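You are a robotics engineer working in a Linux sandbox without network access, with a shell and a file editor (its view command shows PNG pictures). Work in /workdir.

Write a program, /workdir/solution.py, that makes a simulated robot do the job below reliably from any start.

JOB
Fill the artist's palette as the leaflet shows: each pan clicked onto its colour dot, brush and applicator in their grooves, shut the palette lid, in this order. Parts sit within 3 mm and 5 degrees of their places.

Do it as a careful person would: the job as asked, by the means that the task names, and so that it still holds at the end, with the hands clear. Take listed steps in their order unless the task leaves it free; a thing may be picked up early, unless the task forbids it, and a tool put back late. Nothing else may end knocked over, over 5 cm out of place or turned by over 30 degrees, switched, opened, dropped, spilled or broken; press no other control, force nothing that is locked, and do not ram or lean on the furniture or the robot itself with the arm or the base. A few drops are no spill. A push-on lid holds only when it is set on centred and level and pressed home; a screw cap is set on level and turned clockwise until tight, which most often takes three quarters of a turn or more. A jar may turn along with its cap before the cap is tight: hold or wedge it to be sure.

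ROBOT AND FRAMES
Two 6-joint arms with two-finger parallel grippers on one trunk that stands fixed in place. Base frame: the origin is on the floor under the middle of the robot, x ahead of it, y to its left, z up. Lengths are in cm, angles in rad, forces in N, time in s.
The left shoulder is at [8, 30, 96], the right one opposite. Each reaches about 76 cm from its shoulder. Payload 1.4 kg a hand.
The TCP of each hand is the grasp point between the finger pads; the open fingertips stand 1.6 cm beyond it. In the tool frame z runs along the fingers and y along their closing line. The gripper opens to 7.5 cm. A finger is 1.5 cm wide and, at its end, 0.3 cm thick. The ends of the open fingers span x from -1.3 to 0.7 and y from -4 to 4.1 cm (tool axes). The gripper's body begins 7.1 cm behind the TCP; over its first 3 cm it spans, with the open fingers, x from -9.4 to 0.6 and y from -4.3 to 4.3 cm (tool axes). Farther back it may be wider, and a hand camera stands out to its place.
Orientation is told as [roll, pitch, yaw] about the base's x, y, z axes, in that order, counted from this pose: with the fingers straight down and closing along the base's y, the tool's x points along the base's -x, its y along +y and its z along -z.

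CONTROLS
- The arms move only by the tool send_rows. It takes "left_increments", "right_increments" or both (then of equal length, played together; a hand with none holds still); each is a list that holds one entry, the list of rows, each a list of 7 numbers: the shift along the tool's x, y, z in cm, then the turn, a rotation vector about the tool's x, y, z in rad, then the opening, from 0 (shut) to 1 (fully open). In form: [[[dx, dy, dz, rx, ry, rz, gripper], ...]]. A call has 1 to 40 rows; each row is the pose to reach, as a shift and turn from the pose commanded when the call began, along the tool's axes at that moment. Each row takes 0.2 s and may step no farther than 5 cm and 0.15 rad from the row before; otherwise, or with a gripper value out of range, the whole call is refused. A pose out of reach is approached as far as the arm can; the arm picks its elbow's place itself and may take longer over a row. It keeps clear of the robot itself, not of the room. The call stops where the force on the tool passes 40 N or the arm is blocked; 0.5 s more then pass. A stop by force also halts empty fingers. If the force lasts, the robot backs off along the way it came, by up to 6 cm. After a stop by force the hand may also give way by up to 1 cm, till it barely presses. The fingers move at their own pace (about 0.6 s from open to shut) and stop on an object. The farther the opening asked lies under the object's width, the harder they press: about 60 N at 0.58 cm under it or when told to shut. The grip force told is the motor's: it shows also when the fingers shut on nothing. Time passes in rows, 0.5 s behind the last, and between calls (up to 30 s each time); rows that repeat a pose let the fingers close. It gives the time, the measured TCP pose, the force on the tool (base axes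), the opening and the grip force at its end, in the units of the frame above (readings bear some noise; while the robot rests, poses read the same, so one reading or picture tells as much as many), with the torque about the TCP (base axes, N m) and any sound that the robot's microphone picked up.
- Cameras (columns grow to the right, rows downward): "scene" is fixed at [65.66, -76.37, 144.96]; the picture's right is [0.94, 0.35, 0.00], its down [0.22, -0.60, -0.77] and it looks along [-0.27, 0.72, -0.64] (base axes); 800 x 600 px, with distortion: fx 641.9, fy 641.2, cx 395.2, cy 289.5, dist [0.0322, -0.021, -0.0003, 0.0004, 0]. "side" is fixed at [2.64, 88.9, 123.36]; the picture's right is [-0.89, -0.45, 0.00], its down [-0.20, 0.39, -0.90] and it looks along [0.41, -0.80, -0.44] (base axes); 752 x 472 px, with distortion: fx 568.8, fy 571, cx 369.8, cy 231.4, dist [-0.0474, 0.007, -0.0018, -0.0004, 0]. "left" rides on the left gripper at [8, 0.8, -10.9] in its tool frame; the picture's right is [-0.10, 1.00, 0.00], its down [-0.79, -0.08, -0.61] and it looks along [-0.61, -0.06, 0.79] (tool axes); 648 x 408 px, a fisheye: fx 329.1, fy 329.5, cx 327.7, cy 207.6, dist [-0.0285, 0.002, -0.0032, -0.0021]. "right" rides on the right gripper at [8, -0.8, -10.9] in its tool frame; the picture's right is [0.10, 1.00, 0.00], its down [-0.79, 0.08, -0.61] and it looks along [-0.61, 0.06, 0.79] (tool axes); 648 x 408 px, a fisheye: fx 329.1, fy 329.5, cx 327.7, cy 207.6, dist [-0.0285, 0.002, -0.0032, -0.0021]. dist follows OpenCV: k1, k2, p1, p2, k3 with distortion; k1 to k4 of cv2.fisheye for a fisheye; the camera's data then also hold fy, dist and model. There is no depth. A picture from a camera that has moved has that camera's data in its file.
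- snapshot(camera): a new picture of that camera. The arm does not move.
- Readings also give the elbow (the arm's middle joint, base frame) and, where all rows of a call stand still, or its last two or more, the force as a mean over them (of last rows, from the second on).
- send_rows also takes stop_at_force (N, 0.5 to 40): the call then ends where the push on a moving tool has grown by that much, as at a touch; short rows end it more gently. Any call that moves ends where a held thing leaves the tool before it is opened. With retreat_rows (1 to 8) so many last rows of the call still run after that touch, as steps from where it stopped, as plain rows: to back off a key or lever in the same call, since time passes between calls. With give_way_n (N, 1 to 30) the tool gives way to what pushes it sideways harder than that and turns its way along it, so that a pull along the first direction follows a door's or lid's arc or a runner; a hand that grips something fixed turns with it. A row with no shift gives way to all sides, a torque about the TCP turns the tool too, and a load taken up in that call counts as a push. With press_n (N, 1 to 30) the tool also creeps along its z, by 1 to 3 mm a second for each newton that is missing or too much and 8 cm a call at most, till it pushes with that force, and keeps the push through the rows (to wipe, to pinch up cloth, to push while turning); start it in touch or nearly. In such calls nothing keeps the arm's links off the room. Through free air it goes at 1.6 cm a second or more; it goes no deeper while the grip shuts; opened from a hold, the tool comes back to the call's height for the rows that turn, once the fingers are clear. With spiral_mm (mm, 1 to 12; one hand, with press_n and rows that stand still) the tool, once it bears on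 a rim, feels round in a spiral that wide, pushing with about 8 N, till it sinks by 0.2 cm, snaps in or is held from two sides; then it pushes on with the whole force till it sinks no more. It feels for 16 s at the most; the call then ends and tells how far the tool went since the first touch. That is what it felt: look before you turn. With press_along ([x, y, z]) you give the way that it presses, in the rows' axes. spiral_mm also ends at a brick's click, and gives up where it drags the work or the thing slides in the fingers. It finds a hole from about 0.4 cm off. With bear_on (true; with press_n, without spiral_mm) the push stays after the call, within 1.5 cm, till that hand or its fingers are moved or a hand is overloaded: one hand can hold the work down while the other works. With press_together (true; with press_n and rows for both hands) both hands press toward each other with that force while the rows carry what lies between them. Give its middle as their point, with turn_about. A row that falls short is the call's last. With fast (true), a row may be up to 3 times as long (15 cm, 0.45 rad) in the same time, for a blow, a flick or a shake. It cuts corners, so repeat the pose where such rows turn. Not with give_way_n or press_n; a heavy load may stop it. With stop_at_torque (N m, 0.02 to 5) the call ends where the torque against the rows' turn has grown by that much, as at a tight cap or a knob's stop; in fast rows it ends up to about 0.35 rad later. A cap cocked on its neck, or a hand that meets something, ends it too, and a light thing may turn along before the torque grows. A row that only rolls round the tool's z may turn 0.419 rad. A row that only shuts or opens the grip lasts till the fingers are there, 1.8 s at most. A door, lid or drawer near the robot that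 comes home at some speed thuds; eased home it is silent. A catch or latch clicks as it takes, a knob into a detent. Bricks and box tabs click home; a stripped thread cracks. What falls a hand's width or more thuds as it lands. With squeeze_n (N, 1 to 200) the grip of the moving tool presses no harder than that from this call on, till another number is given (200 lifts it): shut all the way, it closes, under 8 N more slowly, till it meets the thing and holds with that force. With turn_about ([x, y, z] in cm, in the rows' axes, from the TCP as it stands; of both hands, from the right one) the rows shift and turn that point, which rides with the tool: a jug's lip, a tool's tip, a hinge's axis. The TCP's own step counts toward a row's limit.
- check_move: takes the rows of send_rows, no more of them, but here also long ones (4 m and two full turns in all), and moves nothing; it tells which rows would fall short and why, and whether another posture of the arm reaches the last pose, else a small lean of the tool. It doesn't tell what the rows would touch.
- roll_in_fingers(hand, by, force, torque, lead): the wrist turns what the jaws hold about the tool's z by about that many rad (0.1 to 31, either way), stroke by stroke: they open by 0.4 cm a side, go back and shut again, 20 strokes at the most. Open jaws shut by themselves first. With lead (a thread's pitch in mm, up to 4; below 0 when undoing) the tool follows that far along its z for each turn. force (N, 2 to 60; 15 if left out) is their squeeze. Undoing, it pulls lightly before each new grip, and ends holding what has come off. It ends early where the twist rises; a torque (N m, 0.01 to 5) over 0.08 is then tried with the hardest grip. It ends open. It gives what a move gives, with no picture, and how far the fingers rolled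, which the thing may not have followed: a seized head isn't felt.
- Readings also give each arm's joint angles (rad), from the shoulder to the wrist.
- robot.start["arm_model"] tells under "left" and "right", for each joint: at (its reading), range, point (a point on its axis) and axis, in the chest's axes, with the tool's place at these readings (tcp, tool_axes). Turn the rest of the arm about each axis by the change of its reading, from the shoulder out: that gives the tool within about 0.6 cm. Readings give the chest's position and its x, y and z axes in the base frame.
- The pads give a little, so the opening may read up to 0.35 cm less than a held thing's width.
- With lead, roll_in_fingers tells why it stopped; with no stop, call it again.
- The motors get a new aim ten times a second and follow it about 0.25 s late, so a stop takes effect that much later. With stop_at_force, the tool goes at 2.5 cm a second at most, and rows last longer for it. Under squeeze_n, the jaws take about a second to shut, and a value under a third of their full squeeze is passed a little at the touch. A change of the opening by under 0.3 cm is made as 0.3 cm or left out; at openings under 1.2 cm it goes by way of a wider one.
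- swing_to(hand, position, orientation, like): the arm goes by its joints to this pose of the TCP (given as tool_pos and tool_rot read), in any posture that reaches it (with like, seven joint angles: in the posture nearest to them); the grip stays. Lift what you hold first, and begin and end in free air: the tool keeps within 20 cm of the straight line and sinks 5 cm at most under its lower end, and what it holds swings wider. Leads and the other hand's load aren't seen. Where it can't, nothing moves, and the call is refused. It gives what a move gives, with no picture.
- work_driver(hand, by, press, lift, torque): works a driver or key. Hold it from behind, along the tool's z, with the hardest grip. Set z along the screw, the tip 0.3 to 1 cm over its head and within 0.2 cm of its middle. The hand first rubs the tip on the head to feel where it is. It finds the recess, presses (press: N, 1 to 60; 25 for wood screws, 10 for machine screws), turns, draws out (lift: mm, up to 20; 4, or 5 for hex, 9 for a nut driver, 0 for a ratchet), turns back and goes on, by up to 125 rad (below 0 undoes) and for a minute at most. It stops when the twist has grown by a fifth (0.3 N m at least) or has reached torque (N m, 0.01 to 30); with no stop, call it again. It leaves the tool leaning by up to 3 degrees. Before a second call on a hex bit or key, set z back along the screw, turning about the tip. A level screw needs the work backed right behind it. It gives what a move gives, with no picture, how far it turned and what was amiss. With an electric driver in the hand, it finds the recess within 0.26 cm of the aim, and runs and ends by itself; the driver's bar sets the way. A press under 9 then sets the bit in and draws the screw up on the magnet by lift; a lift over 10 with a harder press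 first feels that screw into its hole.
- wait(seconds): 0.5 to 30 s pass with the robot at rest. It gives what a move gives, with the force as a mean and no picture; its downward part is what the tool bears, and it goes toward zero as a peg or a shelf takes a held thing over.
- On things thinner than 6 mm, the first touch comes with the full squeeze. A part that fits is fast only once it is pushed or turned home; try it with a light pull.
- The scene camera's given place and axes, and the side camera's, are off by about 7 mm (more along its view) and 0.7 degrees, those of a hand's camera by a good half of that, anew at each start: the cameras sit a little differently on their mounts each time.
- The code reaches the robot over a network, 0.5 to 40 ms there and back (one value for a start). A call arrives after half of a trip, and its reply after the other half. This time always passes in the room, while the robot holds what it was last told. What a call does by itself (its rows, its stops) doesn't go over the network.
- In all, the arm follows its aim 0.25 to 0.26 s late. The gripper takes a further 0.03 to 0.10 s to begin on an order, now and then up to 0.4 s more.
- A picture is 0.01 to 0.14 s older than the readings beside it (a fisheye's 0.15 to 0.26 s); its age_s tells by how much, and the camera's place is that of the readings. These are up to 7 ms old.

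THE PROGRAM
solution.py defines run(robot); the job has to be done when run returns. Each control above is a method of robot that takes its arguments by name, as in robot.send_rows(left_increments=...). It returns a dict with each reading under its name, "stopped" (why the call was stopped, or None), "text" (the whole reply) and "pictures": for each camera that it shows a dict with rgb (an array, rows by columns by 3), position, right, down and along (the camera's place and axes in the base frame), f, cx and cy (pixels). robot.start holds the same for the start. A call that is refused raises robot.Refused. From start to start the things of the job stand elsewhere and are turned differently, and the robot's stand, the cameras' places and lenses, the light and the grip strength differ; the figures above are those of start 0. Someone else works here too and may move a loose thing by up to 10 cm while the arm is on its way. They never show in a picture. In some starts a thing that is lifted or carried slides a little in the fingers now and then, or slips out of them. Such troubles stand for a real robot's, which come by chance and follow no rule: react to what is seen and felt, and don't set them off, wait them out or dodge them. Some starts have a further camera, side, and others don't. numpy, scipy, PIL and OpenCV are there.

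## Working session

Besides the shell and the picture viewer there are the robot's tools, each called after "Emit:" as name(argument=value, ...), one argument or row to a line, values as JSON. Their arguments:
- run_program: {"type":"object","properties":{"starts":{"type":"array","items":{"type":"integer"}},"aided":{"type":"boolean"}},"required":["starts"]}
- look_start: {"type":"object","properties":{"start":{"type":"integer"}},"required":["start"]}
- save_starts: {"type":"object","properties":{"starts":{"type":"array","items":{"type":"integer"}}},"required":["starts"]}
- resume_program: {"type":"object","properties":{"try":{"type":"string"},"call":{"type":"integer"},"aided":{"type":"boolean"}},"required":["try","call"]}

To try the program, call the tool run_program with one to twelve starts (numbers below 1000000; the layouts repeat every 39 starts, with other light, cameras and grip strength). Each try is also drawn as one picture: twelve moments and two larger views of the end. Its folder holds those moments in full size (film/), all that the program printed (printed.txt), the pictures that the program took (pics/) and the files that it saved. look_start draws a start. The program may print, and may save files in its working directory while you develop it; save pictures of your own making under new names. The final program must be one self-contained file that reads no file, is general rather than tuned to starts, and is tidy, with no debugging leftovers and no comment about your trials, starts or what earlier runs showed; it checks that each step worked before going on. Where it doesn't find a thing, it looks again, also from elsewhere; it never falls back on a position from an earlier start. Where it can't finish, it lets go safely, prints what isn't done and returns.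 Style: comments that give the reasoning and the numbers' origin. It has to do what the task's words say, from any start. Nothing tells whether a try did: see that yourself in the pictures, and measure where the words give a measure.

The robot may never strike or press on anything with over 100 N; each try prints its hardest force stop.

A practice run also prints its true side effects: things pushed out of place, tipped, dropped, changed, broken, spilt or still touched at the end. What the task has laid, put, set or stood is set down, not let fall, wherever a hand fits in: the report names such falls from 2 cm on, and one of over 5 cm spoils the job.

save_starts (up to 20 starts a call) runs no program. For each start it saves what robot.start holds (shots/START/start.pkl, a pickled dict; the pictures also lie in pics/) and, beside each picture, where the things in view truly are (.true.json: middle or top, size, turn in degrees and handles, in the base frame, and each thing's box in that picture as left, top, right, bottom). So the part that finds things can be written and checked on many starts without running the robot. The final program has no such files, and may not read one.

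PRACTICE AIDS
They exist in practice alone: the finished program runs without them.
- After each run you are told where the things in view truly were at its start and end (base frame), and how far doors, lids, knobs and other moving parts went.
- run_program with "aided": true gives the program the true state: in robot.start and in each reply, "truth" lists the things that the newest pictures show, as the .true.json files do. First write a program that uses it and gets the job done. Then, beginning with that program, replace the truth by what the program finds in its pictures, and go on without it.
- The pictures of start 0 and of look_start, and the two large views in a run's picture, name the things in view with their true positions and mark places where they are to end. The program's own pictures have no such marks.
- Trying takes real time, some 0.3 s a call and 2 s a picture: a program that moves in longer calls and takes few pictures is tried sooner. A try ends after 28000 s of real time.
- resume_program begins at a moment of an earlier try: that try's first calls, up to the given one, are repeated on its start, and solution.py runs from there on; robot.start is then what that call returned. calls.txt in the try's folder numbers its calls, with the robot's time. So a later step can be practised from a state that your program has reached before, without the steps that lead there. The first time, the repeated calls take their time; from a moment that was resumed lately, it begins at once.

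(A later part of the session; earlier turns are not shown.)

```bash
cd /workdir; ls w/src; wc -l w/src/*; diff -rq w/src w/src_043; cat w/src/e_plan.py
```

```text
a_core.py
b_vision.py
c_detect.py
d_arm.py
e_plan.py
f_job.py
z_run.py
   256 w/src/a_core.py
   333 w/src/b_vision.py
   225 w/src/c_detect.py
   254 w/src/d_arm.py
   443 w/src/e_plan.py
   668 w/src/f_job.py
     9 w/src/z_run.py
  2188 total
Files w/src/e_plan.py and w/src_043/e_plan.py differ
Files w/src/f_job.py and w/src_043/f_job.py differ
# -------------------------------------------------------------------- planning

TRAVEL_Z = 2.5      # fingertips over the palette; what slips out from there falls under 3.5 cm
GRIP_DEPTH = 0.5    # of the fingertips under a part's top, so that it enters its well while still held
BEAM = (-30, -44, 0), (16, 44, 87)      # corners, in the base frame, of what carries the arms
LID_BERTH = 0.6     # extra room while settling on a part: a touch on the lid at its stop levers the palette up
LID_MARGIN = 2.0    # from the lid on the way, where friction and play put the hand up to 1 cm off its path
CAGE = 5.5          # the opening with which the fingers straddle the lid's edge
RAKE_GAP = 1.0      # between the brush and a far part as it comes down behind it
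RAKE_HOLD = 3.5     # how far short of its usual grip the brush is held for that: 2 cm from its end
TILTS = np.radians(np.arange(-27, 52, 3))       # of a grip; beyond these the camera would meet the table
GRIP_REACH = 69.0   # from an arm's base, at the last of these tilts
BESIDE_LID = np.array([(4, FIXTURE[3] + 5), (4, FIXTURE[2] - 5)])      # easy places for the left and the right arm
# Spheres round the motor that juts 9.6 cm out from the wrist, round the wrist link and the
# forearm's front half. From the wrist they lie so far out, up that link and up the forearm.
ARM_SPHERES = np.array([(6.8, 0, 0), (6.8, 2.2, 0), (0, 3.7, 0), *((0, 7.4, up) for up in (0, 4, 8, 12))])
ARM_RADIUS = 4.0


def hand_spheres(opening):
    """Middles (tool axes) and radii of spheres that cover the hand, with a margin."""
    spheres = []
    for z in (1.6, 0.9, 0.0, -1.2, -2.9, -4.0, -5.0):
        slant, thick = (np.interp(-z, -FINGER[:, 0], FINGER[:, i]) for i in (1, 2))
        radius = min(0.6, 0.08 + 0.2 * (1.6 - z))
        edge = TIP_CORNER if z == 1.6 else 0.65
        for x, y in ((slant, 0.3), ((slant + edge) / 2, thick / 2), (edge, thick)):
            spheres += [(x, side * (opening / 2 + y), z, radius) for side in (-1, 1)]
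    spheres += [(x, y, -7.7, 1.8) for x in (-8.4, -5.8, -3.0, -0.4) for y in (-3.7, -1.2, 1.2, 3.7)]    # rail
    spheres += [(-4.4, 0, z, 3.7) for z in (-11.5, -14.0, -16.6)]                                      # motors
    spheres += [(1.5, 0, -12.0, 2.4), (5.0, 0, -12.0, 2.4), (8.8, -0.8, -12.0, 2.3), (8.8, 0.8, -12.0, 2.3)]
    return np.array(spheres)[:, :3], np.array(spheres)[:, 3]


def box(low, high, origin=0.0, axes=np.eye(3)):
    """A box between two corners, which are given in these axes from this origin."""
    low, high = np.array(low, float), np.array(high, float)
    return origin + axes @ (low + high) / 2, axes, (high - low) / 2


def box_distance(points, middle, axes, half):
    d = np.abs((points - middle) @ axes) - half
    return np.linalg.norm(np.maximum(d, 0), axis=-1) + np.minimum(d.max(-1), 0)


def guard_room(side, q):
    """Room to the beam as the robot reckons it, which stops any row that leaves none.

    It goes by the readings, takes the fingers as open, and the rail's ends as 1.2 cm wider.
    """
    tcp, axes = forward(q)
    near = tcp[:, 0] < 26
    middles, radii = hand_spheres(FULL_OPENING)
    points = BASES[side] + tcp[near, None] + middles @ axes[near].transpose(0, 2, 1)
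    room = np.full(len(q), np.inf)
    room[near] = (box_distance(points, *box(*BEAM)) - radii - 1.2 * (middles[:, 0] < -8)).min(-1) - 0.2
    return room


def lid_box(angle):
    return box((-LID_LENGTH, -LID_WIDTH / 2, 0), (0, LID_WIDTH / 2, LID_THICKNESS), HINGE, rot(1, angle))


def leaflet_box(foot, edge):
    """The leaflet, from the x of its foot and the y of its right edge; it may stand turned by 3 degrees."""
    return box((-0.3, 0, 0), (12, 44, 31), np.array([foot, edge, TABLE_Z]), rot(2, 0.04) @ rot(1, LEAFLET_LEAN))


def arm_boxes(arm, pose):
    """Boxes round a hand at a pose, round its wrist's motor and its three links, with 2 cm to spare."""
    q, axes = arm.model.joints(pose) + arm.model.x[:6], pose_axes(pose)
    boxes = [box((-11.5, -6.5, -22), (12.5, 6.5, 0), pose[:3], axes)]
    joint = pose[:3] + axes @ (WRIST - TIP)
    boxes.append(box((-11.6, -5, -6.5), (0, 5, 5), joint, rot(2, q[0]) @ rot(1, link_pitches(q)[2])))
    for pitch, length in zip(link_pitches(q)[::-1], (WRIST_LINK, FOREARM, UPPER_ARM)):
        axes = rot(2, q[0]) @ rot(1, pitch)
        boxes.append(box((-6, -6, -length), (6, 6, 0), joint, axes))
        joint = joint - length * axes[:, 2]
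    return boxes


def hidden_by(obstacle, eye, points):
    middle, axes, half = obstacle
    start, rays = (eye - middle) @ axes, (points - eye) @ axes + 1e-9
    ends = np.stack([(-half - start) / rays, (half - start) / rays])
    return ends.min(0).max(-1) < np.minimum(ends.max(0).min(-1), 1)


class Room:
    """What the arms must keep clear of, and ways round it."""

    def __init__(self, origin, parts, arms):
        self.parts, self.arms = parts, arms
        self.lid = LID_OPEN
        self.helper, self.stroke = None, None           # the arm that bears the lid, and its poses on the way down
        self.stretching = False                         # whether an arm may reach with its elbow all but straight
        self.leaflet = leaflet_box(12, -10)             # room for it to spare, until it is located
        self.whim = 0.0                                 # after setbacks, chance has a say in which grip is best
        self.beam = box(*BEAM, -origin)
        self.boxes = [self.beam, box((FIXTURE[0], FIXTURE[2], -9), (FIXTURE[1], FIXTURE[3], 0)),
                      box((-40, TABLE[3], -9), (50, 90, 12))]               # things on the next table
        self.boxes += [box((-5, -5, -10), (6, 5, 7), base - origin) for base in BASES.values()]

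    def with_lid(self, angle, helper=None, stroke=None):
        """The same room as it would be with the lid at this angle."""
        room = copy(self)
        room.lid, room.helper, room.stroke = angle, helper, stroke
        return room

    def stretched(self):
        room = copy(self)
        room.stretching = True
        return room

    def opened(self):
        return self if self.lid > LID_WIDE else self.with_lid(LID_OPEN)

    def free_arms(self):
        return [arm for arm in self.arms if arm is not self.helper]

    def hides(self, eye, points):
        return hidden_by(self.leaflet, eye, points) | hidden_by(self.beam, eye, points)

    def clearance(self, arm, poses, opening, part=None):
        """How far the arm stays from everything but the part that it works on; -9 where it can't take a pose."""
        berth = LID_BERTH if part and self.lid > LID_WIDE else 0
        return (self.clearances(arm, poses, opening, part) - [0, berth]).min(-1)

    def clearances(self, arm, poses, opening, part=None):
        """The same in two figures: from all the rest, and from the lid."""
        q = arm.model.joints(poses)
        reached = np.all((q > JOINT_LOW + 0.02) & (q < JOINT_HIGH - 0.04), -1)
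        reached &= (q[..., 2] > FOREARM_BEND + arm.model.flattest(q)) & (self.stretching | (q[..., 2] > ELBOW_BENT))
        result = np.full((*reached.shape, 2), -9.0)
        if not reached.any():
            return result
        guarded = guard_room(arm.side, q[reached])
        q, poses = q[reached] + arm.model.x[:6], poses[reached]
        middles, radii = hand_spheres(opening)
        middles = np.concatenate([middles, arm.load, [WRIST]]) - TIP
        points = poses[:, None, :3] + middles @ pose_axes(poses).transpose(0, 2, 1)
        _, forearm, link = link_pitches(q)
        pitches, heading = np.stack([link - np.pi / 2, link + np.pi, forearm + np.pi], 1), q[:, :1]
        ways = np.stack([np.sin(pitches) * np.cos(heading), np.sin(pitches) * np.sin(heading), np.cos(pitches)], -1)
        points = np.concatenate([points[:, :-1], points[:, -1:] + ARM_SPHERES @ ways], 1)
        radii = np.r_[radii, np.zeros(len(arm.load)), [ARM_RADIUS] * len(ARM_SPHERES)]
        distance = points[..., 2] - TABLE_Z
        other_arm = [] if self.helper in (None, arm) else arm_boxes(self.helper, self.stroke[-1])
        for obstacle in self.boxes + other_arm + [self.leaflet]:
            distance = np.minimum(distance, box_distance(points, *obstacle))
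        low = points[..., 2] - radii < 3
        for other in self.parts:
            if other.place is not None and other is not part:
                beside = distance_to(other.kind.body, other.place, points[low])
                over = points[low][:, 2] - other.place[2] - other.kind.height
                gap = np.hypot(np.maximum(beside, 0), np.maximum(over, 0)) + np.minimum(np.maximum(beside, over), 0)
                distance[low] = np.minimum(distance[low], gap)
        result[reached] = np.c_[np.minimum((distance - radii).min(-1), guarded),
                                (box_distance(points, *lid_box(self.lid)) - radii).min(-1)]
        return result

    def facing(self, arm, poses):
        """The same poses, with their angles counted so that the wrist turns the short way."""
        offset = poses[..., :2] - arm.model.stand()[0][:2]
        heading = np.arctan2(offset[..., 1], offset[..., 0])
        poses = np.array(poses)
        poses[..., 3] = heading + wrap(poses[..., 3] - heading)
        poses[..., 5] = poses[..., 3] - heading - wrap(poses[..., 3] - poses[..., 5] - heading)
        return poses

    def way(self, arm, goal, margin=0.9):
        """Rows of poses from the arm's pose to a goal: straight, else by two random trees that meet."""
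        ends = np.array([arm.pose, goal])

        def room(poses):
            # A new calibration or a stop may leave the arm's own pose just outside its limits.
            floor = np.where(span(ends[0], poses) < 3, -0.5, -9)
            return np.maximum(self.clearances(arm, poses, arm.opening), floor[:, None])

        end_room = np.maximum(room(ends), -0.5) - 0.15

        def free(a, b, lid_margin=LID_MARGIN):
            poses = line(a, b, 1.2)
            near_ends = np.min(end_room + 0.1 * span(poses[:, None], ends)[..., None], 1)
            return np.all(room(poses) >= np.minimum([margin, max(margin, lid_margin)], near_ends))

        path = list(ends) if free(*ends) else self.grow_trees(arm, ends, free)
        rows = []
        while len(path) > 1:
            ahead = next(i for i in range(len(path) - 1, 0, -1) if i == 1 or free(path[0], path[i]))
            # The arm trails its command by a row and more, so it goes slowly where it is tight
            # and pauses at corners.
            poses = line(path[0], path[ahead], 0.5)
            progress = np.cumsum(0.5 / np.clip((room(poses) + [1.2, 0.2]).min(1), 1.2, 3.0))
            rows += [*poses[np.flatnonzero(np.diff(np.ceil(progress)))], poses[-1], poses[-1]]
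            path = path[ahead:]
        return rows

    def grow_trees(self, arm, ends, free):
        trees = [[[end]] for end in ends]               # each node is the path from the root to it
        low, high = ends.min(0), ends.max(0)
        for count in range(3000):
            # Stay close at first, low with a load, and wide of the lid.
            wider = np.array([1, 1, 0.05 if len(arm.load) else 0.6, 0.06, 0.02, 0]) * min(25, 5 + count / 20)
            wider[2] += max(0, count - 600) / 100
            target = RANDOM.uniform(low - wider * [1, 1, 0, 1, 1, 1], high + wider)
            for index in (count % 2, 1 - count % 2):
                node = min(trees[index], key=lambda path: span(path[-1], target))
                if index == count % 2:
                    target = line(node[-1], target, 12)[0]
                if not free(node[-1], target, LID_MARGIN - count / 600):
                    break
                trees[index].append(node + [target])
            else:
                return trees[0][-1] + trees[1][-1][-2::-1]
        raise Setback(f"the {arm.side} arm has no free way")

    def grips(self, arm, part, place, skew=0.0, short=0.0):
        """Poses that hold a part at a place, and their costs, by tilt and by turn against the part."""
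        kind = part.kind
        count = 24 if kind.body.round else 4 if kind.pan else 2
        turns = np.arange(count) * 2 * np.pi / count + skew
        poses = self.facing(arm, grip_pose(kind, place, turns, TILTS[:, None], short))
        costs = np.full(poses.shape[:2], np.inf)
        at_home = place is part.home
        # In its well a part is let go with the fingertips just over the plate.
        lifts = np.r_[0.15 * at_home, np.linspace(1.2, max(1.2, TRAVEL_Z - place[2] - kind.height + GRIP_DEPTH), 3)]
        # Askew, the pads would jam on a blusher's short sides instead of turning it.
        for width in {kind.body.width} if skew or short else set(grip_width(kind, turns)):
            these = grip_width(kind, turns) == width
            opening = width + 0.9 if at_home else open_for(width, skew)
            room = self.clearance(arm, raised(poses[:, these], lifts[:, None, None]), opening, part)
            costs[:, these] = np.where(room.min(0) > 0, 0.6 / (0.5 + room[1:].min(0).clip(0, 1)), np.inf)
        costs[self.hides(arm.model.eyes(poses) + 2.2 * UP, place[:3] + [-1.5, 0, 1])] = np.inf
        # Outward tilt lowers the camera, whose flatter view then tells less about where things are,
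        # and with the elbow under 0.95 rad the hand settles ever less evenly. Both matter most at the wells.
        q, tilt = arm.model.joints(poses), poses[..., 4]
        strain = (tilt / np.where(tilt > 0, 0.25, 0.45)) ** 2 + ((0.95 - q[..., 2]).clip(0) / 0.18) ** 2
        costs += strain * (1 if at_home else 0.15) + 0.15 * q[..., 5] ** 2 + self.whim * RANDOM.random(costs.shape)
        if kind.body.round:
            best = np.arange(len(TILTS))[:, None], costs.argmin(1)[:, None]
            return poses[best], costs[best]
        return poses, costs

    def picks(self, part, place):
        """Each free arm's grips on a part; None if there are none.

        A long part far out is gripped roughly by its near end. If its sides face the
        wrong way it is gripped askew, and turns as the pads close.
        """
        skews = (0, 0.3, -0.3, 0.55, -0.55)[:3 if part.kind.pan else 5]
        shorts = (0, 1.3, 1.8)[:2 + self.stretching]
        for skew, short in [(0, 0)] if part.kind.body.round else product(skews, shorts):
            grips = {arm: self.grips(arm, part, place, skew, short) for arm in self.free_arms()}
            if any(np.isfinite(costs).any() for _, costs in grips.values()):
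                return grips

    def spots(self, part):
        """Free places on the table to set a part down, those near the palette first."""
        points = grid(np.add(TABLE, [5, -20, 5, -5]), TABLE_Z, 5.0).reshape(-1, 3)
        free = ~within(FIXTURE, points, part.kind.body.length / 2 + 2.5)
        for other in self.parts:
            if other.place is not None and other is not part:
                free &= distance_to(other.kind.body, other.place, points) > part.kind.body.length / 2 + 3
        points = sorted(points[free], key=lambda p: np.linalg.norm(p - [-10, -10, 0]))[:30]
        yaws = [0] if part.kind.body.round else np.arange(8) * np.pi / 4
        return [np.r_[point, yaw] for point in points for yaw in yaws]

    def next_leg(self, part, goals=None, short=0.0):
        """The best next move toward a part's well: arm, pick pose, the pose that sets it down, and if it is the last.

        A part is set down with the tilt and turn that it was taken with. Where that
        does not suit its well, it goes to a spot from which it can be taken anew.
        With goals, the last move ends in one of those grips instead, which hold it so far short.
        """
        def best(starts, ends):
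            options = []
            for arm, (picks, pick_costs) in starts.items():
                drops, costs = ends[arm]
                index = np.unravel_index(np.argmin(pick_costs + costs), costs.shape)
                options.append(((pick_costs + costs)[index], arm, picks[index], drops[index], ends is goals))
            return min(options, key=lambda option: option[0])

        def last_picks(place):
            return {arm: last.grips(arm, part, place, short=short) for arm in goals}

        here = self.picks(part, part.place)
        if here is None:
            return None
        last = self if goals else self.opened()
        goals = goals or {arm: last.grips(arm, part, part.home) for arm in self.arms}
        cost, *leg = best(last_picks(part.place), goals)
        # If it may sit crooked in the fingers, or the lid is in the way, it goes to the table first.
        if within(FIXTURE, part.place) or self is not last:
            cost = np.inf
        # A second leg is worth it only if it makes the work at the end clearly easier.
        detour = 1.5
        least = detour + 1 + sum(min(costs.min() for _, costs in grips.values()) for grips in (here, goals))
        for spot in self.spots(part):
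            if cost <= least + 1:
                break
            retakes = last_picks(spot)
            drops = retakes if self is last and not short else {arm: self.grips(arm, part, spot) for arm in here}
            first, *first_leg = best(here, drops)
            total = first + detour + best(retakes, goals)[0]
            if total < cost:
                cost, leg = total, first_leg
        return leg if np.isfinite(cost) and self.passable(part, *leg[:3]) else None

    def passable(self, part, arm, pick, drop):
        """Whether a way leads from one pose to the other with the part in the hand."""
        loaded = copy(arm)
        loaded.pose, loaded.opening, loaded.load = lifted(pick), 0, load_points(part.kind, part.place, pick)
        with suppress(Setback):
            return bool(self.way(loaded, lifted(drop)))

    def slides_free(self, part, place, way):
        """How many cm, up to 12, a part can slide from a place clear of the nest, the leaflet and the other parts."""
        points = put(part.kind.body.outline(0.8)[0], place) + np.arange(13)[:, None, None] * way
        room = np.minimum(box_distance(points, *self.leaflet), box_distance(points, *self.boxes[1]))
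        for other in self.parts:
            if other.place is not None and other is not part:
                room = np.minimum(room, distance_to(other.kind.body, other.place, points))
        room = room.min(-1)
        return np.cumprod(room >= np.clip(room[0] - 0.05, -0.2, 0.5)).sum() - 1

    def pushes(self, part, brush):
        """All straight pushes on a part with the side of the brush's head: shift, arm, and its grips at the outset."""
        outline = put(part.kind.body.outline()[0], part.place) - part.place[:3]
        others = copy(self)
        others.parts = [other for other in self.parts if other not in (part, brush)]
        for yaw, side in product(np.arange(-2, 2, 0.15), (-1, 1)):
            along, way = rot(2, yaw)[:, 0], side * rot(2, yaw)[:, 1]
            # The head passes 2 cm beyond the part's middle, lest the part roll off its end.
            behind = np.max(-outline @ way) + BRUSH.body.width / 2 + RAKE_GAP
            place = np.r_[part.place[:3] - behind * way - (BRUSH.body.length / 2 - 2) * along, yaw]
            free = min(others.slides_free(brush, place, way), others.slides_free(part, part.place, way))
            for arm in self.free_arms():
                poses, costs = self.grips(arm, brush, place, short=RAKE_HOLD)
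                costs[:, 1] = np.inf                    # these are turned toward the handle
                for length in range(1, free + 1):
                    moved = poses + np.r_[length * way, 0, 0, 0]
                    costs = np.where(others.clearance(arm, moved, BRUSH.body.width, brush) > 0.3, costs, np.inf)
                    if np.isinf(costs).all():
                        break
                    yield length * way, arm, (poses, costs)

    def rake(self, part, brush, partway):
        """The brush's next leg toward a push that brings a part to where it can be gripped, and that push's shift.

        With partway, a push that only brings it nearer to an arm or to the palette's side will do.
        """
        def in_reach(shift):            # also if it stays 1.5 cm behind
            ends = [part.place + np.r_[shift - (RAKE_GAP + behind) * unit(shift), 0] for behind in (1.5, 0)]
            return any(all(room.picks(part, end) for end in ends) for room in rooms)

        def remoteness(shift):
            place, bases = (part.place[:3] + shift)[:2], np.array([arm.model.stand()[0][:2] for arm in self.arms])
            too_far = np.maximum(np.linalg.norm(place - bases, axis=1), GRIP_REACH)
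            return np.min(np.linalg.norm(place - BESIDE_LID, axis=1) + 3 * too_far)

        if brush is part or brush.done or brush.place is None:
            return None
        rooms = [self, self.with_lid(LID_STAYS[-1])]
        pushes = sorted(self.pushes(part, brush), key=lambda push: remoteness(push[0]))
        for shift, arm, grips in pushes[:8]:
            if in_reach(shift) or partway and remoteness(shift) < remoteness(0) - 3:
                leg = self.next_leg(brush, {arm: grips}, RAKE_HOLD)
                if leg:
                    return *leg, shift

    def lid_stroke(self, arms, goal):
        """Arm, angle reached and poses that take the lid as far as can be toward an angle.

        The open fingers straddle its edge, so they lead it either way and bear it
        where it would fall. The hand keeps its direction all through a stroke.
        """
        angles = np.linspace(self.lid, goal, 2 + int(abs(goal - self.lid) / 0.06))
        count = 40000
        radius, y, yaw, tilt, roll = RANDOM.uniform(
            [9, -60, -2.2, 0.2, -np.pi], [25, 40, 2.2, 1.7, np.pi], (count, 5)).T
        # Spots that fall outside the lid are drawn in to lie just inside its edge.
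        inset = RANDOM.uniform(1.2, 2.5, count)
        radius, y = np.minimum(radius, LID_LENGTH - inset), np.clip(y, PLATE[2] + inset, PLATE[3] - inset)
        radial, outward = -rot(1, angles)[..., 0], rot(1, angles)[..., 2]
        poses = np.zeros((count, len(angles), 6)) + np.stack([0 * y, y, 0 * y, yaw, tilt, roll], -1)[:, None]
        poses[..., :3] += HINGE * [1, 0, 1] + radius[:, None, None] * radial + LID_THICKNESS / 2 * outward
        half = CAGE / 2 * pose_axes(poses[:, 0])[..., 1]
        inside = np.minimum(LID_LENGTH - radius[:, None] - np.abs(half @ radial.T),
                            (np.minimum(y - PLATE[2], PLATE[3] - y) - np.abs(half[:, 1]))[:, None])
        straddles = (inside > 0.8) & (np.abs(half @ outward.T) > LID_THICKNESS / 2 + 0.8)
        strokes = []
        for arm in arms:
            alive, least = np.arange(count), np.full(count, 1.0)
            for i, angle in enumerate(angles):
                alive = alive[straddles[alive, i]]
                room = self.with_lid(angle)
                least[alive] = np.minimum(least[alive], room.clearance(arm, poses[alive, i], CAGE))
                alive = alive[least[alive] > 0.3]
                drawn_back = room.clearance(arm, backed_off(poses[alive, i], 5), CAGE)
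                if i == 0:
                    alive = alive[drawn_back > 0.8]
                elif (drawn_back > 0.5).any():
                    ends = alive[drawn_back > 0.5]
                    # Far from the hinge it takes least force; the arm's own side leaves room for the other.
                    best = ends[np.argmax(least[ends] + 0.03 * (radius + y * np.sign(BASES[arm.side][1]))[ends])]
                    strokes.append((i + 3 * least[best], arm, angles[i], self.facing(arm, poses[best, :i + 1])))
        return max(strokes, key=lambda stroke: stroke[0] + 2 * (stroke[2] == goal))[1:] if strokes else None


def lifted(pose, extra=0.0):
    return raised(pose, TRAVEL_Z + extra - pose[2])


def load_points(kind, place, pose):
    """Points round the underside of a part that is taken with this pose, in tool axes."""
    return (put(kind.body.outline(1.5)[0], place) - pose[:3]) @ pose_axes(pose) + TIP


def backed_off(poses, distance):
    """Poses drawn back along the fingers."""
    return poses - distance * np.concatenate([pose_axes(poses)[..., 2], 0 * poses[..., 3:]], -1)


def open_for(width, skew):
    """The opening with which the fingers come down round a part: 8 mm of room a side."""
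    return width + 1.6 + 2.7 * abs(skew)


def grip_width(kind, turn):
    return np.where(np.abs(np.sin(turn)) > 0.7, kind.body.length, kind.body.width)


def grip_pose(kind, place, turn, tilt, short):
    """The pose that holds a part short of its centre of weight, with the lowest corner at GRIP_DEPTH."""
    yaw, tilt = np.broadcast_arrays(place[3] + turn, tilt)
    centre = put(np.array([-1.0 if kind is BRUSH else 0, 0, 0]), place)
    # Tilted, the fingertip's edge bears only near its lower corner.
    ahead = np.clip(tilt, -0.3, 0.3) * np.cos(tilt) - short
    z = centre[2] + kind.height - GRIP_DEPTH + TIP_CORNER * np.abs(np.sin(tilt))
    return np.stack([centre[0] + ahead * np.cos(yaw), centre[1] + ahead * np.sin(yaw), z, yaw, tilt, 0 * z], -1)
```

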